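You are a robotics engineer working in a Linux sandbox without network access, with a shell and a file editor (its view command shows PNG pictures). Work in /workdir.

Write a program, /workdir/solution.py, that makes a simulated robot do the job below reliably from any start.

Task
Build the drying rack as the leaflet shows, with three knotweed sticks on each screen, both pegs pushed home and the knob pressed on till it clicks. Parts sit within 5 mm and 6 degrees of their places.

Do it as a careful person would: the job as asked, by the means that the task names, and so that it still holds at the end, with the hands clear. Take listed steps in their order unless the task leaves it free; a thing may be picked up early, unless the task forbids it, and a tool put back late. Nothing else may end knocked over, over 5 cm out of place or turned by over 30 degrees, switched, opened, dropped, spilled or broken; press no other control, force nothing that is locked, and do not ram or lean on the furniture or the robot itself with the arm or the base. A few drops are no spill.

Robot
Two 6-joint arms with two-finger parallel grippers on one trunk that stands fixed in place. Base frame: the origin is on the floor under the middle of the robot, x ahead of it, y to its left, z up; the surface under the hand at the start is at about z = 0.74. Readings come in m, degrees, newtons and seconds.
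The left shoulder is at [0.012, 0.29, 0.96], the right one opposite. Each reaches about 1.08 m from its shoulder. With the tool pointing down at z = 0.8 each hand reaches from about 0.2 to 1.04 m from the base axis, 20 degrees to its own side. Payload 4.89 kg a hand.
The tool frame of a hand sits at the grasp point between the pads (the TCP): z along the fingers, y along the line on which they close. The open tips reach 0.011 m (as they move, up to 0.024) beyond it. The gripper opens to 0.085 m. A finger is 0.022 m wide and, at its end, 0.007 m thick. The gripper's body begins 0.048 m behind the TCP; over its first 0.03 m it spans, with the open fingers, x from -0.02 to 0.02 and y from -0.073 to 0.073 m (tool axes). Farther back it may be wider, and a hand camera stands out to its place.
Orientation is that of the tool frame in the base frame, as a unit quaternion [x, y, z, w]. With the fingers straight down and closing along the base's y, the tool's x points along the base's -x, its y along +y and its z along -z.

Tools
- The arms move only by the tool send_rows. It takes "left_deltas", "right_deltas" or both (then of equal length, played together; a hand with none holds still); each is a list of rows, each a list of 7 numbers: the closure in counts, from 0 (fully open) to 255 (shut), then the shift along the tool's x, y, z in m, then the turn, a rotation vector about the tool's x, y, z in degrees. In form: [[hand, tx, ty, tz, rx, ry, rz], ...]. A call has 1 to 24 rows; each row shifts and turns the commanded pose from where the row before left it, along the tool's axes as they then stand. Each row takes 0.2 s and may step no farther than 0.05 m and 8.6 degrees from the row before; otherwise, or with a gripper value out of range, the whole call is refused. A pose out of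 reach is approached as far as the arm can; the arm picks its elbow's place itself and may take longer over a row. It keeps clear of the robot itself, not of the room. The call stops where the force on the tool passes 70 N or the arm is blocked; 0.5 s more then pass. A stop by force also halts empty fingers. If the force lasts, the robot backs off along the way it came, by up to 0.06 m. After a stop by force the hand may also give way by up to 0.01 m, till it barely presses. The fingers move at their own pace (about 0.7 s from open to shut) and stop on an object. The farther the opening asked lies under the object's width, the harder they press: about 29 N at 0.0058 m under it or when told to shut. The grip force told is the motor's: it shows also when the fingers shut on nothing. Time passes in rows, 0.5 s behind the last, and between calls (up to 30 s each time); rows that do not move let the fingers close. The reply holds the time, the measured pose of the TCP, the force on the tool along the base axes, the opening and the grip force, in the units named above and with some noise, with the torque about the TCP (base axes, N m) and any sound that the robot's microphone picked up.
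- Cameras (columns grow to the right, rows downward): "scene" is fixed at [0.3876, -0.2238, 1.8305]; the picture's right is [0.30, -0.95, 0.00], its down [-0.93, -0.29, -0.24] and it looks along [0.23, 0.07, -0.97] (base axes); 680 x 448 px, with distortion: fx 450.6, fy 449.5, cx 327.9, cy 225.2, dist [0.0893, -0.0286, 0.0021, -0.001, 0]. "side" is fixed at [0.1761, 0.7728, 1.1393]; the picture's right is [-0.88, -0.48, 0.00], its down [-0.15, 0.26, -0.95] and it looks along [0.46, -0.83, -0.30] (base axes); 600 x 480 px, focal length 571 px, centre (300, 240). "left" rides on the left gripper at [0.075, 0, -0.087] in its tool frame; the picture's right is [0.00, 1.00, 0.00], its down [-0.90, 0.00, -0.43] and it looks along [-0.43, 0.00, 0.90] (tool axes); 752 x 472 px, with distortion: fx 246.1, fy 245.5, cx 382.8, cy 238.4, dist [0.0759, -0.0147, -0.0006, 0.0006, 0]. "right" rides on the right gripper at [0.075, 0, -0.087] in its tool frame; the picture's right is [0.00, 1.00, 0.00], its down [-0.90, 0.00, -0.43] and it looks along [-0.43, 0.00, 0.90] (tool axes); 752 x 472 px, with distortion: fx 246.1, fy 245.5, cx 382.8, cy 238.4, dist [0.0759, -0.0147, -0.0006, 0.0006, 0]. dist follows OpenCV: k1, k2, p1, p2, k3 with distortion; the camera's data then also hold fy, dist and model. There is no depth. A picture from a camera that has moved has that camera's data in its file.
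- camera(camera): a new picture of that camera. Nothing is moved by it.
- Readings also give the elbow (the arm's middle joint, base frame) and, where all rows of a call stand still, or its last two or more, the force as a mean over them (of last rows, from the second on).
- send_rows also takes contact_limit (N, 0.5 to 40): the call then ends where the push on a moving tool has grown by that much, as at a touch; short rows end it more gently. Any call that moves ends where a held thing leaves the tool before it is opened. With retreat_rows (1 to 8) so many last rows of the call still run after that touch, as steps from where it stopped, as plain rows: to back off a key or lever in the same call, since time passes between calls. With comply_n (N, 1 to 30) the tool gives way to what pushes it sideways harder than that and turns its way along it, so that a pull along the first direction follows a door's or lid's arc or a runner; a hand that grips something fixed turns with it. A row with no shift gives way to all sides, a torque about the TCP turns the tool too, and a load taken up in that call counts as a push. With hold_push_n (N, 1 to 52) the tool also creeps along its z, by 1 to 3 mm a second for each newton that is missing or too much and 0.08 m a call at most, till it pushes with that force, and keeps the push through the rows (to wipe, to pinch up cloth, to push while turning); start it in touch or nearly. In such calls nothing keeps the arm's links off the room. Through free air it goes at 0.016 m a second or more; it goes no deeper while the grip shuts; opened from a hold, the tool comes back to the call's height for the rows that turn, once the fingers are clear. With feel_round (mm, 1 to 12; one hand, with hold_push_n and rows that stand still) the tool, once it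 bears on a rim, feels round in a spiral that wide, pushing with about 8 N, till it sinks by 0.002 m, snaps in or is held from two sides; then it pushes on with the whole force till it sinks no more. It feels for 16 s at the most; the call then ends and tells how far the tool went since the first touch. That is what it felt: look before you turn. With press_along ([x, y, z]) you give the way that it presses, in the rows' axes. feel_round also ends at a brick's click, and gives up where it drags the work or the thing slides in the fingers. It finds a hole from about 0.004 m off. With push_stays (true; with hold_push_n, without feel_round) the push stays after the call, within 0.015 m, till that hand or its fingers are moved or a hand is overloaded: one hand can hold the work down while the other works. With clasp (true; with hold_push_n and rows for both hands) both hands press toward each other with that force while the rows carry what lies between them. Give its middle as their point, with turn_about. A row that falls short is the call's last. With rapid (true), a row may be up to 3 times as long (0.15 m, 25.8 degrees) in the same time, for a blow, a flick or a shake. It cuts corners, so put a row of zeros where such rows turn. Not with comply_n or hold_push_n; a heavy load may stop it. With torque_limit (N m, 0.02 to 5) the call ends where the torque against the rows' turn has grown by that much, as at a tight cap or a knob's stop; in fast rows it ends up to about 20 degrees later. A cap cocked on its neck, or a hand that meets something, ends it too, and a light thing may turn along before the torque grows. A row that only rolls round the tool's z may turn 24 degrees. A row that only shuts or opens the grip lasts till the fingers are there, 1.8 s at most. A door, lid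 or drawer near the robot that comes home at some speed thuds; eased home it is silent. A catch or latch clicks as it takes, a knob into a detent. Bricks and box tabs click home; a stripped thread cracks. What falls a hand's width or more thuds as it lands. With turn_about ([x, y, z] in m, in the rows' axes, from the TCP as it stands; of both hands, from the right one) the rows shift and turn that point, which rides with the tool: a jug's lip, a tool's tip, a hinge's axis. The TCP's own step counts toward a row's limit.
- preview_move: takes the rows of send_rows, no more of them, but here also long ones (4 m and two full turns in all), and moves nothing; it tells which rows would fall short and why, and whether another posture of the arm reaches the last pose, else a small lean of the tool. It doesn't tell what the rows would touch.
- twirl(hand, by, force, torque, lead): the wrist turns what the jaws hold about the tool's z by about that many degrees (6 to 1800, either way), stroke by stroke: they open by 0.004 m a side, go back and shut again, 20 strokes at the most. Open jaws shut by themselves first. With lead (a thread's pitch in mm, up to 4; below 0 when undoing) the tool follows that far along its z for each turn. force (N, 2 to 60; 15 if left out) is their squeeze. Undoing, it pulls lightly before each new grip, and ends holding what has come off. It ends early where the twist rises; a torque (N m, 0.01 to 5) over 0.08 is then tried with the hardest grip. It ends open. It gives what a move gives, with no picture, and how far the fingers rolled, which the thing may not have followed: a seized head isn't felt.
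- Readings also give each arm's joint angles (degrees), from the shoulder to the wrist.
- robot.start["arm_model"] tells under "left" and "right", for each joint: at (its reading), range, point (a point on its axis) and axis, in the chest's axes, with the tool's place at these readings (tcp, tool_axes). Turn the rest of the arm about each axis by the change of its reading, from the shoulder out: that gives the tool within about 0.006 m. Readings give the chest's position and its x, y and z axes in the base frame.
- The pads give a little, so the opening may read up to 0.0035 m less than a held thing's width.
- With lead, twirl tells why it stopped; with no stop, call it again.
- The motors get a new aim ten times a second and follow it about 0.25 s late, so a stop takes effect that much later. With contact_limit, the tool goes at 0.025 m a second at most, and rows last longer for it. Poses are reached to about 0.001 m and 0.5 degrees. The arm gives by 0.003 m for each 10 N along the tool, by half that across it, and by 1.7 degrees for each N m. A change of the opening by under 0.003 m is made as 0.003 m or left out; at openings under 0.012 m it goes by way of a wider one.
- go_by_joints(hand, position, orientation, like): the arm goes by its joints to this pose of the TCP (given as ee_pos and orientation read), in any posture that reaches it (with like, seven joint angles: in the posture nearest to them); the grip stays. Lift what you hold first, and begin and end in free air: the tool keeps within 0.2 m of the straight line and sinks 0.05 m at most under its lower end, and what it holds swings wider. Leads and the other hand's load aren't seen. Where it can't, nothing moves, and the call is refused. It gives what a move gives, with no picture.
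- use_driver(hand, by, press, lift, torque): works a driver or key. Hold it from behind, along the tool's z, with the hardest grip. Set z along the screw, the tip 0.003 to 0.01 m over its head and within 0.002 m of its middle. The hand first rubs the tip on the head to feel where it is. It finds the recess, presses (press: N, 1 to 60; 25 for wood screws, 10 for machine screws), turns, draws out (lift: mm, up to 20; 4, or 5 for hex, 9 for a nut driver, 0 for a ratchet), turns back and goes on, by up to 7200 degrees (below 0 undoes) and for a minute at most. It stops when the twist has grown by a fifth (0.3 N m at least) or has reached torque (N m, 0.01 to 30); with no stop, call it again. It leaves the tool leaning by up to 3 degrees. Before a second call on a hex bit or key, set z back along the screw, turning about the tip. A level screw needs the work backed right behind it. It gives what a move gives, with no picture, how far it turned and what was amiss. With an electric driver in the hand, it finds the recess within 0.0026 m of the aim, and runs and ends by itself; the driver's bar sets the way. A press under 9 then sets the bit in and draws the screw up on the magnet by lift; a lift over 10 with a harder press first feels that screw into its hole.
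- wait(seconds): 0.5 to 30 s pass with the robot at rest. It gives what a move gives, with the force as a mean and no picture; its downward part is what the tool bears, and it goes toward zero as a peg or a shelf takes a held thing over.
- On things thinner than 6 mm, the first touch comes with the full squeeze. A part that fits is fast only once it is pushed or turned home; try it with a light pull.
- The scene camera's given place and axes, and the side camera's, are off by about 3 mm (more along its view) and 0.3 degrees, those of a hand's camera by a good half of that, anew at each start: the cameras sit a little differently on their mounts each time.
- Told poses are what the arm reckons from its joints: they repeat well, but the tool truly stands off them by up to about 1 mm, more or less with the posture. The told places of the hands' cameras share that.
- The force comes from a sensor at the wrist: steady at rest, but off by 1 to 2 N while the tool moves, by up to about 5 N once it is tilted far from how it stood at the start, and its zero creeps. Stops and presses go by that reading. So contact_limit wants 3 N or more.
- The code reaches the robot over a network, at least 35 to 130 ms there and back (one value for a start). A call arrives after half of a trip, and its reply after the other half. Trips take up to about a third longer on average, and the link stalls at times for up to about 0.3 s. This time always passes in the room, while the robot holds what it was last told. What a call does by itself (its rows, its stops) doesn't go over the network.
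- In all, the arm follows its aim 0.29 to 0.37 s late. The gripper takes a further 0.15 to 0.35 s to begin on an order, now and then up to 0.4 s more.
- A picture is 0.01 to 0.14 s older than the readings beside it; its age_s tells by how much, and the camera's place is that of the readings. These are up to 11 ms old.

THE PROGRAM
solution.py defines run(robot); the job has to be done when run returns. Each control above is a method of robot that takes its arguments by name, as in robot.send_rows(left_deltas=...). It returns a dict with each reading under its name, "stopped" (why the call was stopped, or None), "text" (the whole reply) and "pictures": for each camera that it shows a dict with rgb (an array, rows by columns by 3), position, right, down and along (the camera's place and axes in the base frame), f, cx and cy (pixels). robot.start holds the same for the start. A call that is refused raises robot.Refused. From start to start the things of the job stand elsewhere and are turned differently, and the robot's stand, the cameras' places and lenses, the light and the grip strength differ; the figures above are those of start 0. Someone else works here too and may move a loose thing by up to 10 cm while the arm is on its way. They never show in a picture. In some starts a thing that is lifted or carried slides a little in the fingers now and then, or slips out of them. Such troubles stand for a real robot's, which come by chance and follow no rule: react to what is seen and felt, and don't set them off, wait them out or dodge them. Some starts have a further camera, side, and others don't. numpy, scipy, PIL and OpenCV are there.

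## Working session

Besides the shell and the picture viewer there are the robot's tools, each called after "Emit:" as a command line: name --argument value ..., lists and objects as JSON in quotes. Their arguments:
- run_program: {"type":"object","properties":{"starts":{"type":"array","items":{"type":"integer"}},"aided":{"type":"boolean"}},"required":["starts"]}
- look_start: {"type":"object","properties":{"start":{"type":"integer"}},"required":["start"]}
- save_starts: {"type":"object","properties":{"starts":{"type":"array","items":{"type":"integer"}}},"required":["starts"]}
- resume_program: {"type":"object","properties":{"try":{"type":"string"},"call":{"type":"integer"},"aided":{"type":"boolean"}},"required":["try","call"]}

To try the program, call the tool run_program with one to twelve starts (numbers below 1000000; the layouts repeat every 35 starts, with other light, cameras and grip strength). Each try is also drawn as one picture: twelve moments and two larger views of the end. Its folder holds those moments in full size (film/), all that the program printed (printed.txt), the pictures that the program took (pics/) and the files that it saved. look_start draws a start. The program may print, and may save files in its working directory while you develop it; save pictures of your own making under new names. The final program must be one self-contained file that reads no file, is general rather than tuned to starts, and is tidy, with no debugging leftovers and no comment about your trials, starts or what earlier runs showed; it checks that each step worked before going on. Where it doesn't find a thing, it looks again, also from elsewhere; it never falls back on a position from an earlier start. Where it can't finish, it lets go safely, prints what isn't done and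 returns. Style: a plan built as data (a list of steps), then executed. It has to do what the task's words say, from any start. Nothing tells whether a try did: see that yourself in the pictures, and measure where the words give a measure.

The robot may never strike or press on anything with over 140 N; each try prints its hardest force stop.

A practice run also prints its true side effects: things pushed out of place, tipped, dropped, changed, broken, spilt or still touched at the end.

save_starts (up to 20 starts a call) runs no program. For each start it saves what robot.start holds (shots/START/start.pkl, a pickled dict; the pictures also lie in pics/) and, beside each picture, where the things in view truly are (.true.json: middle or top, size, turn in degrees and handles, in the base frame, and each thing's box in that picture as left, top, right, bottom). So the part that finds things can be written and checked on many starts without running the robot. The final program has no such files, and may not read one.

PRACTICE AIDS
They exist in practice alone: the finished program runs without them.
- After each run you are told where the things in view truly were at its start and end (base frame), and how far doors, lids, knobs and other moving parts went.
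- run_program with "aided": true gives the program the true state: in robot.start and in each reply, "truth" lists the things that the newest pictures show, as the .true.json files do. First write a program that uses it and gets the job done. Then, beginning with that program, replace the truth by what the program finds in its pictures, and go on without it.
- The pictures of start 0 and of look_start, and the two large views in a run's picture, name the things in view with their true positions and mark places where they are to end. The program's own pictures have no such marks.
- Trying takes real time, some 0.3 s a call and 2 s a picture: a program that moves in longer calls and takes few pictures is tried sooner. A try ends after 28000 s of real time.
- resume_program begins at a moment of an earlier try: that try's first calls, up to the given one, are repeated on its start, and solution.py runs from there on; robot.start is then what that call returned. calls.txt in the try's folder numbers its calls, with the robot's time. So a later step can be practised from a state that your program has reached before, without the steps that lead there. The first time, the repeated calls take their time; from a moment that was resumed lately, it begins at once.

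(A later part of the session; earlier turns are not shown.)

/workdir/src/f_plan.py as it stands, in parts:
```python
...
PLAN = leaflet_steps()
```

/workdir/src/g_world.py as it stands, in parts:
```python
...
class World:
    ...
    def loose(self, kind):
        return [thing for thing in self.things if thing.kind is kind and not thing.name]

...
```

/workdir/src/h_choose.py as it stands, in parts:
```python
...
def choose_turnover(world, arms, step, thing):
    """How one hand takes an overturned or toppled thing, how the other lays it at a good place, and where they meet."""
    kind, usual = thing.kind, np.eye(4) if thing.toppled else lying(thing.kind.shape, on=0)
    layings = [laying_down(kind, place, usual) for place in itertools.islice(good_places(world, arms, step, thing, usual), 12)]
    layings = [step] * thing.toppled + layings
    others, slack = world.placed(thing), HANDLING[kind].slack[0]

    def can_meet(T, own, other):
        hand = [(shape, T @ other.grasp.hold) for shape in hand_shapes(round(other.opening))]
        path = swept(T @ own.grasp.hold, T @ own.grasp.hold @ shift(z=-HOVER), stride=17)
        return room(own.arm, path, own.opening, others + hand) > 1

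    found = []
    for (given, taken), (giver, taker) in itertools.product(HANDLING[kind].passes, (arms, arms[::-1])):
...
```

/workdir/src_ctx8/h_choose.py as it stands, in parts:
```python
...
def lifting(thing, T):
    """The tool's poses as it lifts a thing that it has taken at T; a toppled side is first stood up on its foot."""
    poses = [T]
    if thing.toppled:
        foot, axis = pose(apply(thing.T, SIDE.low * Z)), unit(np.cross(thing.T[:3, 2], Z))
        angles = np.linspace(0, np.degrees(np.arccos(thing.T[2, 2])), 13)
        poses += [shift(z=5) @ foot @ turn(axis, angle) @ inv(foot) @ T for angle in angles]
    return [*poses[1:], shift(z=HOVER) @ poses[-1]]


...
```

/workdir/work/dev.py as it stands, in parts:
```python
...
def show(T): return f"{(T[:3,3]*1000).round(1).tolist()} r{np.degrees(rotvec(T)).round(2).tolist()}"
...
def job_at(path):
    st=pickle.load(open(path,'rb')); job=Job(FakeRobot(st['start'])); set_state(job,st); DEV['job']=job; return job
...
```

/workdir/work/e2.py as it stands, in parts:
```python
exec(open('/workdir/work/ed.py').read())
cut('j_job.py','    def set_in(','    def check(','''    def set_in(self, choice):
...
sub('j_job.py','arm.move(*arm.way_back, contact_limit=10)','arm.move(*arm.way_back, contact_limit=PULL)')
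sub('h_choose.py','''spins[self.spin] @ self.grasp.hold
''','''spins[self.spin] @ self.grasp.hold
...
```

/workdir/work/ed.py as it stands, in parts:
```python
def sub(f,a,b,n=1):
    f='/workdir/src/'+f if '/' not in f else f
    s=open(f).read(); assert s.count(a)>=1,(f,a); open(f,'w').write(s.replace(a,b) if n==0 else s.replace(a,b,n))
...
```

```bash
cd /workdir; cat work/dev.py | head -150
```

```text
import sys,json,glob,time,pickle,os
for _f in sorted(glob.glob('/workdir/'+os.environ.get('SRC','src')+'/*.py')): exec(compile(open(_f).read(),_f,'exec'))
np.set_printoptions(precision=3,suppress=True,linewidth=170)
def load(f,opening=85):
    f=f.replace('.png','').replace('.json','')
    d=json.load(open(f+'.json')); d['rgb']=cv2.imread(f+'.png')[:,:,::-1]; v=View(d); v.name=f
    if 'left' in f or 'right' in f: v.blockers=[(sh,v.T@inv(CAMERA_MOUNT)) for sh in hand_shapes(opening)]
    return v
def truth(s):
    T={}
    for c in ['scene','left','right','side']:
        try: d=json.load(open(f'/workdir/shots/{s}/pics/000_{c}.true.json'))
        except: continue
        for t in d['things']: T[(t['name'],tuple(t['centre']))]=t
    return list(T.values())
def img(v): return np.clip(255*(v.rgb/255)**0.8,0,255).astype(np.uint8)[:,:,::-1].copy()
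def draw(shape,T,views,others=(),tile=400,pad=15,text=""):
    ims=[]
    for v in views:
        o=Outline(shape,T,v,others,3,saturation)
        if not len(o.local): continue
        lo=o.pixels.min(0)-pad; hi=o.pixels.max(0)+pad; s=tile/(hi-lo).max()
        A=np.array([[s,0,-lo[0]*s],[0,s,-lo[1]*s]])
        im=cv2.warpAffine(img(v),A,(tile,tile),flags=cv2.INTER_CUBIC)
        for p,b in zip((o.pixels-lo)*s,o.bare): cv2.circle(im,(int(p[0]*8),int(p[1]*8)),7,(255,0,0) if b else (0,255,255),-1,cv2.LINE_AA,3)
        cv2.putText(im,text,(3,14),0,0.45,(0,0,255),1)
        ims.append(im)
    return ims
def tiles(ims,cols,out='/workdir/work/m.png'):
    ims=ims+[0*ims[0]]*(-len(ims)%cols)
    cv2.imwrite(out,np.vstack([np.hstack(ims[i:i+cols]) for i in range(0,len(ims),cols)]))
def survey(s): return [load(f) for f in sorted(glob.glob(f'/workdir/runs/007_start{s}/pics/*.png')) if 'scene' not in f and 'side' not in f and '000_' not in f]
def calib(V):
    for h in ('left','right'):
        W=[v for v in V if h in v.name]
        if W:
            m=calibrated_mount(W)
            for v in W: v.T=v.T@inv(CAMERA_MOUNT)@m
    return V
def records(run):
    out=[]
    with open(f'/workdir/runs/{run}/views.pkl','rb') as f:
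        while True:
            try: out.append(pickle.load(f))
            except EOFError: break
    pics=sorted((p for p in glob.glob(f'/workdir/runs/{run}/pics/*.png') if '/000_' not in p and ('left' in p or 'right' in p)),key=lambda p:int(p.split('/')[-1].split('_')[0]))
    pics=pics[len(pics)-len(out):]
    for r,p in zip(out,pics):
        r['file']=p
    return {r['call']:r for r in out}
def rview(r):
    v=load(r['file']); a=r['arms'][r['arm']=='right']
    v.told=v.T
    v.T=r['T']@(CAMERA_MOUNT if a['mount'] is None else a['mount']); v.blockers=[(s,r['T']) for s in hand_shapes(round(r['opening']))]
    return v
def rworld(r):
    w=World(); w.things=[Thing(KINDS[k],T,n,p) for k,T,n,p in r['things']]; w.fixtures+=[(SIDE_HOLDER,T) for T in r['fixtures']]+[(CLEATS,t.T) for t in w.things if t.kind is mat_kinds[1]]
    return w
def show(T): return f"{(T[:3,3]*1000).round(1).tolist()} r{np.degrees(rotvec(T)).round(2).tolist()}"
def overlay(v,placed,box=None,scale=3,others=()):
    im=img(v)
    if box is None: box=(0,0,*v.size)
    x0,y0,x1,y1=box
    im=cv2.resize(im[y0:y1,x0:x1],None,fx=scale,fy=scale,interpolation=cv2.INTER_CUBIC)
    for k,(s,T) in enumerate(placed):
        o=Outline(s,T,v,[*others,*placed[:k],*placed[k+1:]],3,saturation)
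        for p,b in zip((o.pixels+0.5-(x0,y0))*scale-0.5,o.bare): cv2.circle(im,(int(p[0]*8),int(p[1]*8)),7,(255,0,0) if b else (0,255,255),-1,cv2.LINE_AA,3)
    return im
class FakeRobot:
    Refused=KeyError
    def __init__(s,start): s.start=start
def job_at(path):
    st=pickle.load(open(path,'rb')); job=Job(FakeRobot(st['start'])); set_state(job,st); DEV['job']=job; return job
def stepn(name): return next(s for s in PLAN if s.name.startswith(name))
def layout_views(s):
    if s<12: return calib(survey(s))
    run=glob.glob(f'/workdir/runs/0[12][90]_start{s}')[0].split('/')[-1]
    arms=pickle.load(open(f'/workdir/work/lay/{s}.pkl','rb'))['arms']; V=[]
    for r in records(run).values():
        r['arms']=arms; V.append(rview(r))
    return V
```

```bash
cd /workdir; cat > /tmp/e1.py <<'E'
exec(open('/workdir/work/ed.py').read())
sub('h_choose.py','''    layings = [step] * thing.toppled + layings
''','''    if thing.toppled:
        layings.insert(0, step)
''')
E
python /tmp/e1.py; cat work/ed.py; cat src/j_job.py
```

```text
def sub(f,a,b,n=1):
    f='/workdir/src/'+f if '/' not in f else f
    s=open(f).read(); assert s.count(a)>=1,(f,a); open(f,'w').write(s.replace(a,b) if n==0 else s.replace(a,b,n))
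def cut(f,a,b,new):
    f='/workdir/src/'+f if '/' not in f else f
    s=open(f).read(); i=s.index(a); j=s.index(b,i) if b else len(s); open(f,'w').write(s[:i]+new+s[j:])


# ---------------------------------------------------------------------------
# Carrying out the plan
# ---------------------------------------------------------------------------

SQUEEZE = 6.5
ATTEMPTS = 10
PULL = 12
NUDGES = ((0, 0), (0, 0), (1.5, 0), (-1.5, 0), (0, 1.5), (0, -1.5), (3, 0), (-3, 0))
HEAD_AND_TENON = 25.2
KNOB_TOP = 27.4
PRESS_FORCES = (25, 40, 50)


class Job(Scout):
    def __init__(self, robot):
        super().__init__(robot)
        self.refused = robot.Refused
        self.carrying = None
        self.setbacks = Counter()
        self.actions = {"make room round": self.make_room, "fit": self.fit,
                        "push home": self.push_home, "press on": self.press_on}

    def undone(self, plan):
        built = self.world.built()
        return [step for step in plan if step.name not in built or step.action not in built[step.name].done]

    def carry_out(self, plan):
        """Always works on the first step that is not done, so one that comes undone is done again."""
        while self.undone(plan):
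            step = self.undone(plan)[0]
            checkpoint(self, step)  # dev
            try:
                self.catch_up(step)
                self.actions[step.action](step)
            except (Setback, self.refused) as setback:
                print(f"{step}: {setback}")
                note("SETBACK", step, setback)  # dev
                self.setbacks[step] += 1
                self.stale |= self.setbacks[step] % 3 == 0
                self.safely(self.back_off)
                if self.setbacks[step] == ATTEMPTS:
                    return

    def safely(self, action, *arguments):
        try:
            action(*arguments)
        except (Setback, self.refused) as setback:
            print(setback)
            note("UNSAFE", setback)  # dev

    def finish(self):
        self.put_back()
        for arm in self.arms:
            self.safely(self.park, arm)

    def catch_up(self, step):
        """Looks round till nothing is missing; a small part that stays hidden may wait till its turn."""
        self.put_back()
        wanted = step.action == "fit" and not self.world.loose(step.kind)
        for _ in STATION_CHANGES if self.stale or wanted else ():
            self.survey()
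            if not self.missing(NEEDED):
                break
        if "base" not in self.world.built() or step.action == "fit" and not self.world.loose(step.kind):
            raise Setback(f"no {step.kind.name if self.world.built() else 'base'} was found")

    def back_off(self):
        """Withdraws a hand that has stopped at its work, and gives up a part that has left its fingers."""
        for arm in self.arms:
            if arm.load and not arm.holds():
                self.lose(arm.load)
                arm.load = self.carrying = None
            if arm.load:
                arm.move(*arm.way_back, contact_limit=PULL)
            elif arm.depth:
                arm.move(arm.T @ shift(z=-arm.depth))
            arm.way_back, arm.depth = [], 0

    # Taking a part and setting it down

    def make_room(self, step):
        """Lays elsewhere the parts that would be hard to take once the rack stands."""
        bare, finished = self.world.foreseen([]), self.world.foreseen(PLAN)
        for kind, last in {later.kind: later for later in PLAN if later.action == "fit"}.items():
            for thing in self.world.loose(kind) if kind is not side_kind else ():
                if hemmed_in(finished, self.arms, thing):
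                    self.inspect(thing)
                    if hemmed_in(finished, self.arms, thing) and not hemmed_in(bare, self.arms, thing):
                        self.relay(last, thing)
        self.world.built()[step.name].done.add(step.action)

    def relay(self, step, thing):
        choice = not thing.overturned and choose_relay(self.world, self.arms, step, thing)
        note("relay", thing.kind.name, choice and choice.step.place[:2, 3])  # dev
        if choice:
            self.take(choice)
        elif thing.overturned or thing.toppled:
            choice = self.turn_over(step, thing)
        if choice:
            self.set_in(choice)
            thing.tried.clear()
            self.sight_loose(thing, [choice.arm.look()])

    def turn_over(self, step, thing):
        """One hand takes a part that lies the wrong way up and passes it to the other; gives the way to lay it down."""
        giving, taking, meeting = choose_turnover(self.world, self.arms, step, thing)
        giver, taker = giving.arm, taking.arm
        note("turn over", giver.name, giving.grasp, taking.grasp, meeting[:3, 3], taking.step.place[:2, 3])  # dev
        self.take(giving)
        self.withdraw(giver, lifted(thing, giver.T))
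        self.sight_load(giver, giver.look(), 1.2)
        self.travel(giver, meeting @ inv(giver.in_hand))
        self.sight_load(giver, giver.look(), 0.5)
        taker.grip(taking.opening)
        self.go(taker, taking.taking @ shift(z=-HOVER))
        self.seize(taking)
        taking.origin, taker.depth = Thing(thing.kind, self.world.target(taking.step) @ taking.seat), 0
        self.let_go(giving, HOVER)
        return taking

    def fit(self, step):
        """A part that has dropped into its place only needs to be checked."""
        for thing in self.world.loose(step.kind):
            if thing.fills(self.world.target(step)) and not thing.misfit:
                return self.check(step, thing, self.face(thing))
        choice = self.take(self.pick(step))
        self.set_in(choice)
        return self.check(step, choice.thing, choice.arm)

    def pick(self, step):
        """A way to do the step: with a part that lies on something, else with one that has given least trouble."""
        things = self.world.loose(step.kind)
        things = [thing for thing in things if thing.raised or self.world.in_rack(thing)] or things
        if all(len(thing.tried) >= 4 for thing in things) and len(things[0].tried) == 4:
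            self.relay(step, things[0])
        groups = ([thing for thing in things if len(thing.tried) == count] for count in range(2 * ATTEMPTS))
        choice = next(filter(None, (choose(self.world, self.arms, step, group) for group in groups if group)), None)
        for thing, remedy in itertools.product(things, (self.inspect, partial(self.relay, step))):
            if choice is None:
                remedy(thing)
                choice = choose(self.world, self.arms, step, [thing])
        if choice is None:
            self.stale = True
            raise Setback(f"no {step.kind.name} can be taken and set in")
        return choice

    def take(self, choice):
        thing, arm = choice.thing, choice.arm
        thing.tried.append(choice)
        arm.grip(choice.opening)
        views = []
        for _ in range(2):
            self.travel(arm, choice.taking @ shift(z=-HOVER))
            views.append(arm.look())
            self.sight_loose(thing, views)
            if thing.raised and len(views) == 1:
                self.travel(arm, vantage(self.world, arm, thing))
                views.append(arm.look())
                self.sight_loose(thing, views)
            if pick_room(self.world, thing, arm, choice.taking, choice.opening) < NO_ROOM:
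                raise Setback(f"the fingers have no room at the {thing.kind.name}")
            if max(apart(arm.T, choice.taking @ shift(z=-HOVER))) < 5:
                break
        self.seize(choice)
        return choice

    def seize(self, choice):
        thing, arm, width = choice.thing, choice.arm, choice.grasp.width
        arm.advance(choice.taking)
        arm.grip(width - SQUEEZE)
        if abs(arm.opening - width) > 3.5:
            arm.grip(choice.opening)
            raise Setback(f"the {thing.kind.name} was not gripped")
        arm.load, arm.in_hand, arm.held_at = thing, inv(choice.grasp.hold), arm.opening
        choice.origin, thing.misfit = Thing(thing.kind, arm.T @ arm.in_hand), False
        self.carrying = choice

    def set_in(self, choice):
        """Brings the part to its seat, trying a little aside where it is blocked, and lets it go."""
        step, arm, world = choice.step, choice.arm, self.world
        rest = rest_of(choice.way(world)[1:], arm.T) if arm.depth else []
        if not (rest and self.seat(choice, rest)):
            if arm.depth and not arm.way_back:
                self.withdraw(arm, *way_off(world, step, arm))
                self.sight_load(arm, arm.look(), 1.2)
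                choice.seat = best_seat(world, choice)
            for nudge in NUDGES:
                self.line_up(choice)
                poses = aside(choice.way(world)[1:], *nudge)
                if not arm.move(poses[0], contact_limit=step.push) and self.seat(choice, poses):
                    break
            else:
                self.stale = True
                raise Setback(f"the {step.kind.name} does not go in")
        self.let_go(choice, step.way_out)

    def withdraw(self, arm, *poses):
        arm.move(*poses)
        arm.way_back, arm.depth = [], 0

    def line_up(self, choice):
        """Brings the part right before its place, looking at both; from afar again if either turns out to have shifted."""
        step, arm, world = choice.step, choice.arm, self.world
        near = bool(arm.way_back)
        for _ in range(6):
            outer, inner, *_ = choice.way(world)
            if near:
                poses, limit = [*arm.way_back[:-2], inner], PULL if arm.way_back else step.push
                arm.way_back, arm.depth = [outer], step.way_out
                if arm.move(*poses, contact_limit=limit) and apart(arm.T, inner)[0] > 2.5:
                    raise Setback(f"the {step.kind.name} has met something")
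            else:
                self.withdraw(arm, *arm.way_back)
                self.travel(arm, outer)
            view = arm.look()
            self.sight_load(arm, view, 0.5)
            if step.hosts:
                self.sight_rack(view, step.hosts, choice.thing)
            if step.hole:
                self.sight_hole(view, step)
            choice.seat = best_seat(world, choice)
            on_way = bool(rest_of(choice.way(world), arm.T))
            if near and on_way:
                return
            near = on_way
        raise Setback(f"the {step.kind.name} cannot be lined up")

    def seat(self, choice, poses):
        """Moves gently through the poses, slowest where the part enters; tells whether it got to the last."""
        step, arm = choice.step, choice.arm
        mouth = between(poses[0], poses[1], min(1, 14 / max(apart(*poses[:2])[0], 1)))
        arm.move(*swept(poses[0], mouth, stride=2.1)[1:], *poses[1:], contact_limit=step.push)
        note("seated", (twist_between(poses[-1], arm.T) * 1000).round(1))  # dev
        short = apart(arm.T, poses[-1])[0]
        outer, inner, *further, _ = choice.way(self.world)
        arm.way_back = [*(T for T in further[::-1] if apart(T, poses[-1])[0] > short), inner, outer]
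        arm.depth = step.way_out
        return short < step.short

    def let_go(self, choice, way_out):
        arm = choice.arm
        choice.thing.T, arm.load = arm.T @ arm.in_hand, None
        if self.carrying.arm is arm:
            self.carrying = None
        arm.grip(choice.grasp.width + HANDLING[choice.thing.kind].release)
        self.withdraw(arm, arm.T @ shift(z=-way_out))

    def put_back(self):
        """Frees the hand of a part that cannot be used now; as a last resort it is set straight down on whatever is there."""
        for release in (self.lay_aside, self.lay_aside, self.set_down):
            if self.carrying:
                self.safely(release, self.carrying)
                self.safely(self.back_off)

    def lay_aside(self, choice):
        self.set_in(choose_return(self.world, choice))

    def set_down(self, choice):
        arm = choice.arm
        arm.move(pose((0, 0, TABLE_Z - arm.T[2, 3])) @ arm.T, contact_limit=4)
        self.let_go(choice, HOVER)
        self.lose(choice.thing)

    def check(self, step, thing, arm):
        """Looks whether the part is in its place, if need be from a second side; only then is the step done."""
        base, views = self.world.built()["base"], []
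        for last in (False, True):
            before, view = base.T, arm.look()
            self.sight_rack(view, step.hosts, thing)
            for earlier in views:
                earlier.T = base.T @ inv(before) @ earlier.T
            views.append(view)
            thing.T = target = self.world.target(step)
            result = likeliest(self.refit(thing, views, share * np.array(step.leeway), target, target @ end)
                               for end in (EITHER_WAY if step.kind is side_kind else SAME) for share in (0.4, 1.2))
            error = twist_between(target, result.T) / np.repeat([MM, np.radians(1)], 3)
            note("check", step, result.believed, error.round(1))  # dev
            if result.believed and (np.abs(error) < step.leeway).all():
                thing.name, thing.place = step.name, step.place
                thing.done.add(step.action)
                return
            if not last:
                self.travel(arm, vantage(self.world, arm, thing))
        thing.T = result.T
        thing.come_loose()
        if not result.believed:
            self.lose(thing)
        raise Setback(f"the {step.kind.name} is not in its place")

    # Making parts fast

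    def come_to(self, step, holds, opening):
        """Brings an empty hand to the first possible of the `holds`, given in the frame of the step's place."""
        thing = self.world.built()[step.name]
        arm, hold = choose_approach(self.world, self.arms, self.world.target(step), holds, opening, thing)
        arm.grip(opening)
        self.travel(arm, self.world.target(step) @ hold @ shift(z=-HOVER))
        self.sight_rack(arm.look(), step.hosts)
        return thing, arm, self.world.target(step) @ hold

    def push_home(self, step):
        """Pinches the peg's head against the tenon, so that the push does not rack the sides."""
        holds = [Grasp((-2.6, 0, 5.3 + 0.36 * corner(lean)), side, lean, HEAD_AND_TENON).hold
                 for lean in (0, 12, -12, 24, -24) for side in (90, -90)]
        peg, arm, goal = self.come_to(step, holds, 74)
        arm.advance(goal)
        arm.grip(HEAD_AND_TENON - SQUEEZE)
        pinched = arm.opening
        note("pinched", pinched)  # dev
        arm.grip(50)
        self.back_off()
        if abs(pinched - HEAD_AND_TENON) > 1.5:
            if self.setbacks[step] % 2 or pinched < HEAD_AND_TENON:
                peg.come_loose()
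            raise Setback("the peg has not gone home")
        self.check(step, peg, arm)

    def press_on(self, step):
        """Presses the knob with the shut fingertips, harder each time, till it clicks."""
        holds = [Grasp((0, 0, KNOB_TOP + corner(lean)), side, lean, 0).hold
                 for lean in (0, 12, -12) for side in (90, -90, 45, -45, 135, -135, 0, 180)]
        knob, arm, goal = self.come_to(step, holds, 0)
        arm.depth = HOVER
        arm.move(goal @ shift(z=-15), goal @ shift(z=2), contact_limit=5)
        for force in PRESS_FORCES:
            arm.send([np.zeros(6)] * 12, hold_push_n=force)
            clicked = any(either.clicks for either in self.arms)
            if clicked:
                break
        self.back_off()
        arm.move(goal @ shift(z=-HOVER))
        arm.grip(50)
        if not clicked:
            raise Setback("the knob has not clicked")
        self.check(step, knob, arm)


def run(robot):
    job = Job(robot)
    restore(job)  # dev
    job.carry_out(PLAN)
    job.finish()
    undone = job.undone(PLAN)
    print("Not done: " + "; ".join(map(str, undone)) if undone else "The drying rack is built.")
```

```bash
cd /workdir; cat src/f_plan.py src/g_world.py
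```

```text
# ---------------------------------------------------------------------------
# The plan: how each kind of part is held, and the steps of the leaflet
# ---------------------------------------------------------------------------

SAME = (np.eye(4),)
EITHER_WAY = (np.eye(4), HALF_TURN)


@dataclass(frozen=True, eq=False)
class Grasp:
    """From above, with the fingertips at `tips` in the part's frame, and `width` between the pads, in millimetres.

    The hand's camera points to `camera`; the hand leans that way by `lean`, and then goes on by `depth`.
    For a part that lies on its side, "above" is rolled about the part's x by `roll`.
    """
    tips: tuple
    camera: float
    lean: float
    width: float
    depth: float = 0.0
    roll: float = 0.0

    @cached_property
    def hold(self):
        """The tool's pose in the part's frame."""
        direction = turn(X, self.roll) @ turn(Z, self.camera) @ turn(Y, self.lean) @ turn(X, 180)
        return shift(*self.tips) @ direction @ shift(z=self.depth - tip_depth(self.width))


def corner(lean):
    """How far a leaning pad's corner hangs below the middle of its tip."""
    return 11 * abs(np.sin(np.radians(lean)))


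@dataclass(frozen=True, eq=False)
class Handling:
    """Lengths in millimetres. All lists have their likeliest entry first.

    slack:   how much wider than the part the fingers may come to it
    release: how much wider they open to let go
    grasps:  groups of equally good grasps; the last ones are for a part that has fallen over or into a corner
    spins:   turns that leave the part looking the same, to choose from when taking it
    play:    how far it may stand off its place in the rack, along and about its own axes
    passes:  pairs of grasps by which two hands right it when it lies upside down or has toppled
    askew:   the degrees by which it may sit askew between the pads
    """
    slack: tuple
    release: float
    grasps: list
    spins: tuple
    play: tuple
    passes: tuple = ()
    askew: float = 0.3


SIGNS = (1, -1)
HANDLING = {
    side_kind: Handling(
        (22, 12), 14,
        [[Grasp((0, 0, 145 + corner(lean)), 90 * way, lean * way * side, 10) for way in SIGNS for side in SIGNS[:1 + (lean > 0)]]
         for lean in (0, 12, 24)]
        + [[Grasp((face * (corner(90 - lean) - bite), 0, 151), 90 - 90 * way, lean * way * face, 24) for way in SIGNS for face in SIGNS]
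           for leans in ((55, 45, 65), (78, 90)) for bite in (8, 3.5) for lean in leans],
        SAME, (0.5, 0.5, 0.3, 0.15, 0.4, 0.3),
        tuple((Grasp((face * (corner(90 - lean) - bite), 0, -13), 90 - 90 * way, lean * way * face, 60), Grasp((0, 0, 145), camera, 0, 10))
              for bite in (8, 3.5) for lean in (90, 105, 75) for way in SIGNS for face in SIGNS for camera in (90, -90))),
    screen_kind: Handling(
        (16, 6), 9,
        [[Grasp((0, -63 - corner(90 - lean), 3 + corner(lean)), camera, lean, 16)]
         for camera, lean in ((90, -30), (90, -18), (-90, 15), (90, -4), (-90, 3), (-90, 30))],
        SAME, (1, 1, 0.3, 0.2, 0.2, 0.6),
        tuple((Grasp((0, -63 - corner(90 - lean), 20 - corner(lean)), -90, lean, 16, roll=180),
               Grasp((58.5 * end, -58.35, 14.5), 90 + 90 * end, -45, 5.5)) for lean in (-45, -30, -10, 15) for end in SIGNS)),
    stick_kind: Handling(
        (14, 8, 4), 4,
        [[Grasp((along, 0, -depth - 0.3 * corner(lean)), 0, lean, 16)] for depth in (4, 2.5)
         for along, lean in ((15, 0), (2, 0), (36, 0), (-20, 0), (12, -12), (0, 15), (12, -25), (0, 28))],
        tuple(turn(X, roll) @ end for roll in (0, 8, -8) for end in EITHER_WAY), (2, 0.7, 0.5, 0.1, 0.5, 0.5)),
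    rail_kind: Handling(
        (16, 8), 10,
        [[Grasp((along, 0, height + corner(lean)), 0, lean, 44)]
         for places in ((0, 25, -25), (45, -45, 62, -62, 80, -80))
         for lean, height in ((0, 2.5), (0, 6), (15, 2.5), (-15, 2.5)) for along in places],
        EITHER_WAY, (1.5, 0.8, 0.3, 0.2, 0.2, 0.5),
        tuple((Grasp((along, 0, 10 - corner(lean)), camera, lean, 44, roll=180),
               Grasp((along - np.copysign(52, along), 0, 2 + corner(35)), camera, -35, 44))
              for lean in (-35, -20, 0) for along in (26, -26, 60, -60) for camera in (0, 180))),
    peg_kind: Handling(
        (15, 7), 8,
        [[Grasp((along, 0, height + corner(lean)), camera, lean, 13)] for height in (-1.7, 9) for camera, lean in (
            (180, 10), (180, 0), (180, -12), (180, 25), (0, 0), (0, 15), (0, -15), (180, -25), (0, 28), (0, -28))
         for along in (-8, -3)]
        + [[Grasp((along, 2.4 * face, height), 90 * way, lean * way * face, width) for way in SIGNS for face in SIGNS]
           for along, height, lean, width in ((-7.6, 7.5, 45, 15.2), (5.5, 4, 135, 41.4))]
        + [[Grasp((-7.6, 0, 5.5), 90 + 90 * way, lean * way * end, 13) for way in SIGNS for end in SIGNS] for lean in (42, 56)]
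        + [[Grasp((-7.6, face * (4.5 - corner(lean)), 4.9), 90 + 90 * way, lean * way, 17.5, roll=90 * face)
            for way in SIGNS for face in SIGNS] for lean in (0, 20, -20, 38, -38)],
        SAME, (1, 0.5, 0.3, 1, 1, 2)),
    knob_kind: Handling(
        (16, 7), 10,
        [[Grasp((0, 0, 18), 0, lean, 27.6, depth)]
         for depth in (6, 0) for lean in (15, 0, -15, -82, -68, -52, 48, -96, -38, 36, 60, -135)],
        tuple(turn(Z, angle) for angle in (180, 0, 168, 192, 90, -90, 45, -45, 135, -135)), (0.5, 0.5, 1, 1, 1, 0.1), askew=4),
}


@dataclass(frozen=True, eq=False)
class Step:
    """An action on the part `name`, whose `place` is given in the rack's frame; the `hosts` take that part.

    way_in:  offsets from its seat through which the part comes; it is looked at in the first two
    seats:   offsets from its place at which it may be let go, best first
    way_out: how far the hand then backs off, in millimetres
    push:    the newtons with which it may be pushed in
    short:   the millimetres by which it may stop short of its seat
    leeway:  how far from its place it may be seen afterwards, along and about its own axes
    hole:    the dark opening that takes it, if that shows on the way in
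    """
    action: str
    name: str
    kind: Kind
    place: np.ndarray
    hosts: tuple = ()
    way_in: tuple = ()
    seats: tuple = SAME
    way_out: float = 45
    push: float = 6
    short: float = 3
    leeway: tuple = (3.5, 3.5, 3.5, 4, 4, 4)
    hole: Shape | None = None

    def __str__(self):
        return f"{self.action} the {self.name}"


STICK_SEATS = tuple(shift(0, aside, drop) @ turn(X, roll) @ end for drop, aside, roll in (
    (1.5, 0, 0), (3.5, 0, 0), (3, 0, 12), (3, 0, -12), (5, 0, 0), (5, 0, 13), (5, 0, -13), (5.5, 3, 0), (5.5, -3, 0),
    (8, 3, 0), (8, -3, 0), (8, 0, 14), (8, 0, -14)) for end in EITHER_WAY)
KNOB_SEATS = tuple(turn(Z, side * angle) for angle in (90, 65, 115, 40, 140, 15, 165) for side in (1, -1))


def leaflet_steps():
    """The rack's frame: origin on top of the base, x along it, front towards -y."""
    ends = {"first": np.eye(4), "second": HALF_TURN}
    sides = tuple(f"{end} side" for end in ends)
    steps = [Step("make room round", "base", base_kind, np.eye(4))]
    steps += [Step("fit", f"{end} side", side_kind, T @ shift(-SLOT_X), ("base",), (shift(z=55), shift(z=30)))
              for end, T in ends.items()]
    for level, height in zip(("bottom", "middle", "top"), RUNNER_TOPS):
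        screen = Step("fit", f"{level} screen", screen_kind, shift(0, 0.6, height), sides,
                      (shift(0, -140, 8), shift(0, -118, 6), shift(0, -3, 4)), (shift(z=0.5),))
        steps.append(screen)
        for notch, y in (("front", -NOTCH_PITCH), ("middle", 0), ("back", NOTCH_PITCH)):
            steps.append(Step("fit", f"{notch} stick of the {screen.name}", stick_kind, screen.place @ shift(0, y, 12),
                              (screen.name,), (shift(z=155 - height), shift(z=20)), STICK_SEATS, max(45, 135 - height),
                              leeway=(3.5, 3, 2.5, 4, 2.5, 4)))
    steps.append(Step("fit", "rail", rail_kind, shift(z=SIDE_HEIGHT), sides, (shift(z=60), shift(z=36)), EITHER_WAY))
    for end, T in ends.items():
        home, side = T @ shift(-SLOT_X - 5, 0, SIDE_HEIGHT + 15.9), (f"{end} side",)
        steps.append(Step("fit", f"{end} peg", peg_kind, home @ shift(x=-10), side, (shift(-23, 0, 12), shift(-22, 0, 0.5)),
                          (shift(z=0.9),), push=3.5, leeway=(9, 3, 3, 8, 8, 12)))
        steps.append(Step("push home", f"{end} peg", peg_kind, home, side))
    knob = "knob", knob_kind, shift(z=SIDE_HEIGHT + 12), ("rail",)
    steps.append(Step("fit", *knob, (shift(z=35), shift(z=15)), KNOB_SEATS, push=4, short=6.5,
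                      leeway=(3, 3, 9, 10, 10, 10), hole=RAIL_HOLE))
    return steps + [Step("press on", *knob)]


PLAN = leaflet_steps()


# ---------------------------------------------------------------------------
# What is known of the table, and where the arms may go in it
# ---------------------------------------------------------------------------

ROOM_WANTED = (1.4, 0.3, -1.0)
NO_ROOM = -2.5
OFF_OTHER_SHOULDER = 0.38


@dataclass(eq=False)
class Thing:
    """A thing on the table. Once it is part of the rack it has the name and the place of its step.

    done:    the actions that it has been through
    tried:   the ways in which it has been taken from where it lies
    misfit:  whether it has been found not to sit in its place
    strayed: whether it has been lost from sight, so that it may lie in any way
    """
    kind: Kind
    T: np.ndarray
    name: str = ""
    place: np.ndarray | None = None
    done: set = field(default_factory=set)
    tried: list = field(default_factory=list)
    misfit: bool = False
    strayed: bool = False

    @property
    def placed(self):
        return self.kind.shape, self.T

    @property
    def middle(self):
        return apply(self.T, self.kind.shape.middle)

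    @property
    def rise(self):
        """How many millimetres its lowest point is above the mats."""
        return (apply(self.T, self.kind.shape.skeleton)[:, 2].min() - MAT_Z) / MM

    @property
    def raised(self):
        """Whether it lies in the rack or on top of another thing."""
        return self.rise > 4

    @property
    def toppled(self):
        return self.kind is side_kind and self.T[2, 2] < 0.9

    @property
    def overturned(self):
        return self.kind in (screen_kind, rail_kind) and self.T[2, 2] < 0

    def near(self, T):
        return np.linalg.norm(apply(T, self.kind.shape.middle) - self.middle) < 0.01

    def fills(self, T):
        """Whether it takes up much the same space as it would at pose T."""
        shape = self.kind.shape
        return shape.distances(apply(inv(T) @ self.T, shape.skeleton)).min(1).max() < 6 * MM

    def seen_at(self, T):
        """What is known of a thing no longer holds once it has been moved."""
        if not self.near(T):
            self.tried, self.done, self.misfit = [], set(), False
        self.T = T

    def come_loose(self):
        self.name, self.done, self.misfit, self.strayed = "", set(), True, True


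def level(T):
    """The base's pose, standing flat on the table."""
    return pose((*T[:2, 3], TABLE_Z - BASE.low[2])) @ turn(Z, heading(T[:, 0]))


def facing(T):
    """The pose of an empty base, with the long side that is nearer the robot as its front."""
    return level(T if T[:2, 1] @ (1, -0.6) > 0 else T @ HALF_TURN)


class World:
    def __init__(self):
        self.things = []
        self.fixtures = [(TABLE, pose((0, 0, TABLE_Z)))]

    def placed(self, *without):
        return [thing.placed for thing in self.things if thing not in without] + self.fixtures

    def loose(self, kind):
        return [thing for thing in self.things if thing.kind is kind and not thing.name]

    def built(self):
        return {thing.name: thing for thing in self.things if thing.name}

    def count(self, kind):
        return sum(thing.kind is kind for thing in self.things)

    def tall(self, *without):
        return [thing.placed for thing in self.things if thing not in without
                and (thing.kind in (side_kind, leaflet_kind) or thing.name not in ("", "base"))]

    def holders(self):
        return [T for shape, T in self.fixtures if shape is SIDE_HOLDER]

    def ledges(self):
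        """Where a dropped part may have come to rest above the table: the rise in millimetres, and the area."""
        tops = {side_kind: SIDE_HEIGHT, screen_kind: 6, rail_kind: 12}
        rises = {28 + thing.place[2, 3] / MM + tops[thing.kind] for thing in self.built().values() if thing.kind in tops}
        return [(14, WORK_AREA), (28, WORK_AREA), *((rise, around(self.built()["base"].middle, 0.16)) for rise in rises)]

    def add(self, thing):
        """A side that stands up has its holder under it, and one of the mats bears the cleats for the sticks."""
        kind, T = thing.kind, thing.T
        if kind is side_kind and not thing.toppled and len(self.holders()) < 2 and not any(map(thing.near, self.holders())):
            self.fixtures.append((SIDE_HOLDER, T))
        if kind is mat_kinds[1]:
            self.fixtures.append((CLEATS, T))
        if kind is base_kind:
            thing.name, thing.place, thing.T = "base", np.eye(4), facing(T)
        self.things.append(thing)

    def move_rack(self, T):
        self.built()["base"].seen_at(T)
        for thing in self.built().values():
            thing.T = T @ thing.place

    def in_rack(self, thing):
        middle = apply(inv(self.built()["base"].T), thing.middle)
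        return middle[2] > 0 and np.abs(middle[:2]).max() < 0.13

    def spread(self):
        """The frame amid the two mats and the half sizes of the area that they span: there the table is sure to be."""
        mats = [thing for thing in self.things if thing.kind in mat_kinds]
        if len(mats) < 2:
            return pose((*self.built()["base"].middle[:2], MAT_Z)), np.array([0.145, 0.2])
        return pose((*(mats[0].middle + mats[1].middle)[:2] / 2, MAT_Z), mats[0].T[:3, :3]), np.array([0.145, 0.42])

    def keeps_over_table(self, points):
        """Whether a way comes no nearer the table's front and ends than it must."""
        frame, size = self.spread()
        x, y, _ = apply(inv(frame), np.array(points)).T
        beyond = np.maximum(-x - size[0], np.abs(y) - size[1])
        return beyond.max() < max(-0.05, beyond[0], beyond[-1]) + 0.015

    def foreseen(self, steps):
        """The world as it will be after the steps, with no part lying about."""
        later = copy.copy(self)
        later.things = [thing for thing in self.things if thing.kind not in HANDLING]
        for step in (step for step in steps if step.action == "fit"):
            later.things.append(Thing(step.kind, later.target(step), step.name, step.place))
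        return later

    def target(self, step):
        """Where a step's part is to end, as its hosts stand now; without hosts its place is in the robot's frame."""
        hosts = [self.built()[name] for name in step.hosts]
        poses = [host.T @ inv(host.place) @ step.place for host in hosts] or [step.place]
        return between(poses[0], poses[-1], 0.5)


def clearance(shapes, T, obstacles, enough):
    return min((gap(shape, T, other, U, enough) for shape in shapes for other, U in obstacles), default=enough)


def arm_clearance(arm, q, tool, obstacles):
    bones = arm.chain.bones(q)
    least = np.linalg.norm(tool[:3, 3] - arm.chain.points[0] * (1, -1, 1)) - OFF_OTHER_SHOULDER
    for shape, T in obstacles:
        if apply(T, shape.middle)[2] + shape.radius > bones[:, 2].min() - 0.08:
            least = min(least, shape.distances(apply(inv(T), bones)).min() - 0.05)
    return least


def room(arm, poses, opening, obstacles):
    """How freely the hand passes through the poses, in millimetres.

    Bulkier links need more room than the tips, and a joint near its end counts as a millimetre for each degree.
    """
    tips, body = hand_shapes(round(opening))
    least = (max(ROOM_WANTED) + 0.1) * MM
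    for T in poses:
        q = arm.chain.solve(T)
        if q is None or least < NO_ROOM * MM:
            return -np.inf
        least = min(least, clearance([tips], T, obstacles, least), clearance([body], T, obstacles, least + 3 * MM) - 3 * MM,
                    arm_clearance(arm, q, T, obstacles) - 3 * MM, (arm.chain.slack(q) - 4.5) * MM)
    return least / MM


def detours(start, goal):
    """Lists of poses to go by: none, then ever higher ones, then ones nearer the robot."""
    yield []
    top = max(start[2, 3], goal[2, 3])
    rng = np.random.default_rng(0)
    tries = [(rise, np.zeros(3)) for rise in (0, 0.03, 0.06, 0.1, 0.15, 0.2)]
    tries += [(rng.uniform(0, 0.2), rng.uniform((-0.25, -0.15, 0), (0.02, 0.15, 0.15))) for _ in range(60)]
    for rise, aside in tries:
        up, over = (pose((0, 0, top + rise - T[2, 3])) @ T for T in (start, goal))
        if not aside.any():
            yield from ([up], [over], [up, over])
        else:
            yield [up, pose(aside) @ between(up, over, 0.5), over]
            yield [pose(aside) @ start, pose(aside) @ goal]


def routes(arm, goal, obstacles):
    """Lists of poses that take the hand and its load to the goal through free air, by way of the joints."""
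    bodies = [(shape, np.eye(4)) for shape in arm.shapes] + ([(arm.load.kind.shape, arm.in_hand)] if arm.load else [])

    def free(q, enough):
        T = arm.chain.forward(q)[0]
        return min(arm_clearance(arm, q, T, obstacles) + 0.01,
                   *(clearance([shape], T @ inside, obstacles, enough) for shape, inside in bodies))

    first, last = arm.chain.solve(arm.T), arm.chain.solve(goal)
    if last is None:
        raise Setback("a pose is out of reach")
    first = arm.joints if first is None else first
    ends = [(T[:3, 3], free(q, 0.025) - MM) for T, q in ((arm.T, first), (goal, last))]
    for margin, pace in ((0.025, 2), (0.012, 2), (0.0045, 1)):
        for stops in detours(arm.T, goal):
            corners = [first, *map(arm.chain.solve, stops), last]
            if any(q is None for q in corners):
                continue
            path = []
            for a, b in zip(corners, corners[1:]):
                distance, angle = apart(arm.chain.forward(a)[0], arm.chain.forward(b)[0])
                count = int(max(distance / 20, angle / 3.5, np.degrees(np.abs(b - a).max()) / 3.5)) + 1
                path += list(np.linspace(a, b, 2 * (count // 2) + 3)[1:])
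            poses = [arm.chain.forward(q)[0] for q in path]
            needs = [min(margin, *(spare + 0.15 * np.linalg.norm(T[:3, 3] - end) for end, spare in ends)) for T in poses]
            order = sorted(range(len(path)), key=lambda k: k % 4)
            if all(free(path[k], needs[k] + MM) >= needs[k] for k in order):
                yield [*poses[pace - 1:-1:pace], goal]
```

```bash
cd /workdir; cat > work/t420.py <<'E'
exec(open('/workdir/work/dev.py').read())
for n in (57,89):
    job=job_at(f'/workdir/runs/033_start420/state_{n}.pkl'); w=job.world
    for t in w.loose(side_kind): print(n, show(t.T), t.toppled, len(t.tried))
    t=[t for t in w.loose(side_kind) if t.toppled]
    if not t: continue
    t0=time.time()
    try:
        g,k,T=choose_turnover(w,job.arms,PLAN[2],t[0]); print(g.arm.name,g.grasp,k.arm.name,k.grasp,k.step,show(T))
    except Setback as e: print(e)
    print(time.time()-t0)
E
python work/t420.py; ls runs/033_start420/*.pkl; grep -n "SETBACK\|DROP\|drop" runs/033_start420/log.txt | head -20
```

```text
89 [749.2, -203.2, 784.3] r[-75.43, 64.56, 75.49] True 0
right Grasp(tips=(8.0, 0, -13), camera=0, lean=-90, width=60, depth=0.0, roll=0.0) left Grasp(tips=(0, 0, 145), camera=90, lean=0, width=10, depth=0.0, roll=0.0) fit the second side [658.9, -105.3, 920.8] r[-35.18, 35.18, 84.92]
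0.15411138534545898
runs/033_start420/state_0.pkl
runs/033_start420/state_121.pkl
runs/033_start420/state_153.pkl
runs/033_start420/state_184.pkl
runs/033_start420/state_216.pkl
runs/033_start420/state_248.pkl
runs/033_start420/state_26.pkl
runs/033_start420/state_279.pkl
runs/033_start420/state_311.pkl
runs/033_start420/state_45.pkl
runs/033_start420/state_57.pkl
runs/033_start420/state_89.pkl
runs/033_start420/views.pkl
1:[0] DROPS [('fit the second side', ('travel', 0.7770933970053916))]
108:[56] DROP fit the second side travel 0.78 [748.0, -191.0, 997.0] 
110:[57] SETBACK fit the second side the side has slipped out of the fingers
222:[89] SETBACK fit the second side no side can be taken and set in
337:[121] SETBACK fit the second side no side can be taken and set in
452:[153] SETBACK fit the second side no side can be taken and set in
566:[184] SETBACK fit the second side no side can be taken and set in
681:[216] SETBACK fit the second side no side can be taken and set in
796:[248] SETBACK fit the second side no side can be taken and set in
910:[279] SETBACK fit the second side no side can be taken and set in
1025:[311] SETBACK fit the second side no side can be taken and set in
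1140:[343] SETBACK fit the second side no side can be taken and set in
```

```bash
cd /workdir; cat work/build.py; cat src/z_dev.py | head -120; python work/build.py state=/workdir/runs/033_start420/state_89.pkl "until=fit the bottom screen"; cat dev.json 2>/dev/null
```

```text
import sys,glob,json,re
final='final' in sys.argv
out=''
for f in sorted(glob.glob('/workdir/src/*.py')):
    if final and 'z_dev' in f: continue
    s=open(f).read()
    if final: s=''.join(l for l in s.splitlines(True) if not l.rstrip().endswith('# dev'))
    out+=s
compile(out,'solution.py','exec')
open('/workdir/solution.py','w').write(out)
json.dump(dict(a.split('=',1) for a in sys.argv[1:] if '=' in a),open('/workdir/work/dev.json','w'))
print('built',len(out.splitlines()),'lines', 'final' if final else 'dev')


# ---- dev harness (not in the final build) ----
import os, pickle, time, json, traceback
_LOG = None
_CALLS = [0]
_T0 = time.time()
DEV = {}


class DevEnd(BaseException):
    pass


np.set_printoptions(precision=3, suppress=True, linewidth=200, legacy="1.25")
KINDS = [side_kind, leaflet_kind, *mat_kinds, base_kind, rail_kind, screen_kind, stick_kind, knob_kind, holder_kind, peg_kind]


def note(*a):
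    global _LOG
    if _LOG is None:
        _LOG = open("log.txt", "w")
    print(f"[{_CALLS[0]}]", *a, file=_LOG, flush=True)


def brief(r, old=None):
    s = f"e{r.edges:.2f} c{r.colour:.2f} n{r.count} at {(r.T[:3, 3] * 1000).round(1).tolist()} h{heading(r.T[:, 0]):.1f}"
    if old is not None:
        s += f" d{((r.T[:3, 3] - old[:3, 3]) * 1000).round(1).tolist()} r{np.degrees(rotvec(r.T @ inv(old))).round(1).tolist()}"
    return s


def log_move(arm, rows, options, goal):
    r = arm.reply
    sound = [l for l in r["text"].splitlines() if any(w in l.lower() for w in ("sound", "click", "thud", "heard", "fell", "short"))]
    e = (arm.T[:3, 3] - goal[:3, 3]) * 1000
    note("  mv", arm.name[0], len(rows), options or "", "t", r["time_s"], (arm.T[:3, 3] * 1000).round(1).tolist(), "err", e.round(1).tolist(), round(apart(arm.T, goal)[1], 2),
         "F", arm.reading("force").tolist(), "w", round(arm.opening, 1), "M", arm.reading("moment").tolist(), "STOP " + r["stopped"][:90] if r["stopped"] else "")
    extra = [l for l in r["text"].splitlines() if not l.startswith(("time_s", "left_", "right_", "chest", "stopped in row")) and "joints allow" not in l]
    if extra:
        note("  TEXT", *extra)


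def log_view(arm, view):
    told = view.T @ inv(CAMERA_MOUNT)
    note("  pic", arm.name[0], "told-tool", ((told[:3, 3] - arm.T[:3, 3]) * 1000).round(2).tolist(), round(apart(told, arm.T)[1], 2))
    job = DEV["job"]
    with open("views.pkl", "ab") as f:
        pickle.dump(dict(call=_CALLS[0], arm=arm.name, T=arm.T, opening=arm.opening, **state_of(job)), f)


def state_of(job):
    w = job.world
    return dict(things=[(KINDS.index(t.kind), t.T, t.name, t.place) for t in w.things], fixtures=w.holders(),
                done=[set(t.done) for t in w.things], surveys=job.surveys, arms=[dict(asked=a.asked, mount=a.mount, in_hand=a.in_hand,
                                                load=w.things.index(a.load) if a.load in w.things else None) for a in job.arms])


def set_state(job, s):
    w = job.world
    w.things = [Thing(KINDS[k], T, name, place) for k, T, name, place in s["things"]]
    w.fixtures[1:] = [(SIDE_HOLDER, T) for T in s["fixtures"]] + [(CLEATS, t.T) for t in w.things if t.kind is mat_kinds[1]]
    job.surveys = s["surveys"]
    job.stale = False
    for t, done in zip(w.things, s.get("done") or [{"fit", "make room round"} if t.name and len(w.built()) > 1 else set() for t in w.things]):
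        t.done = set(done)
    for a, d in zip(job.arms, s["arms"]):
        a.asked, a.mount, a.in_hand = d["asked"], d["mount"], d["in_hand"]
        a.load = None if d["load"] is None else w.things[d["load"]]


def flip_on_purpose(job, kind):
    """Turns a part upside down by a reversed handover, then forgets it."""
    g = globals()
    H, keep = HANDLING[kind], (lying, good_places)
    flipped = pose(rotation=kind.rests[1].poses[0][:3, :3])
    HANDLING[kind] = replace(H, passes=tuple((t, a) for a, t in H.passes))
    g["lying"] = lambda shape, rotation=None, on=0: keep[0](shape, flipped, on)
    g["good_places"] = lambda w, a, s, t, lie: free_places(w, t, lie)
    try:
        for thing in job.world.loose(kind):
            try:
                choose_turnover(job.world, job.arms, PLAN[1], thing)
            except Setback:
                continue
            note("FLIP ON PURPOSE", kind.name)
            job.set_in(job.turn_over(PLAN[1], thing))
            job.lose(thing)
            break
    except Setback as e:
        note("FLIP FAILED", e)
        job.back_off()
    HANDLING[kind], (g["lying"], g["good_places"]) = H, keep


def checkpoint(job, step):
    if DEV.get("flip") and step is PLAN[int(DEV.get("flipat", 1))] and int(os.getcwd().split("start")[-1]) % int(DEV.get("flipmod", 1)) == 0:
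        for name in DEV.pop("flip").split(","):
            flip_on_purpose(job, {"screen": screen_kind, "rail": rail_kind}[name])
        if DEV.get("script2"):
            exec(open(DEV["script2"]).read(), dict(globals(), job=job))
    note("STEP", step, "cpu %.0f real %.0f" % (time.process_time(), time.time() - _T0))
    pickle.dump(dict(state_of(job), start=DEV["start"]), open(f"state_{_CALLS[0]}.pkl", "wb"))
    if DEV.get("until") == str(step):
        raise DevEnd


def restore(job):
    DEV["job"] = job
    if "resume" in DEV:
        set_state(job, DEV["resume"])
    return "resume" in DEV


class Counting:
    def __init__(self, robot):
        self._r, self.start, self.Refused = robot, dict(robot.start), robot.Refused

    def __getattr__(self, name):
        def call(*a, **k):
built 2489 lines dev
```

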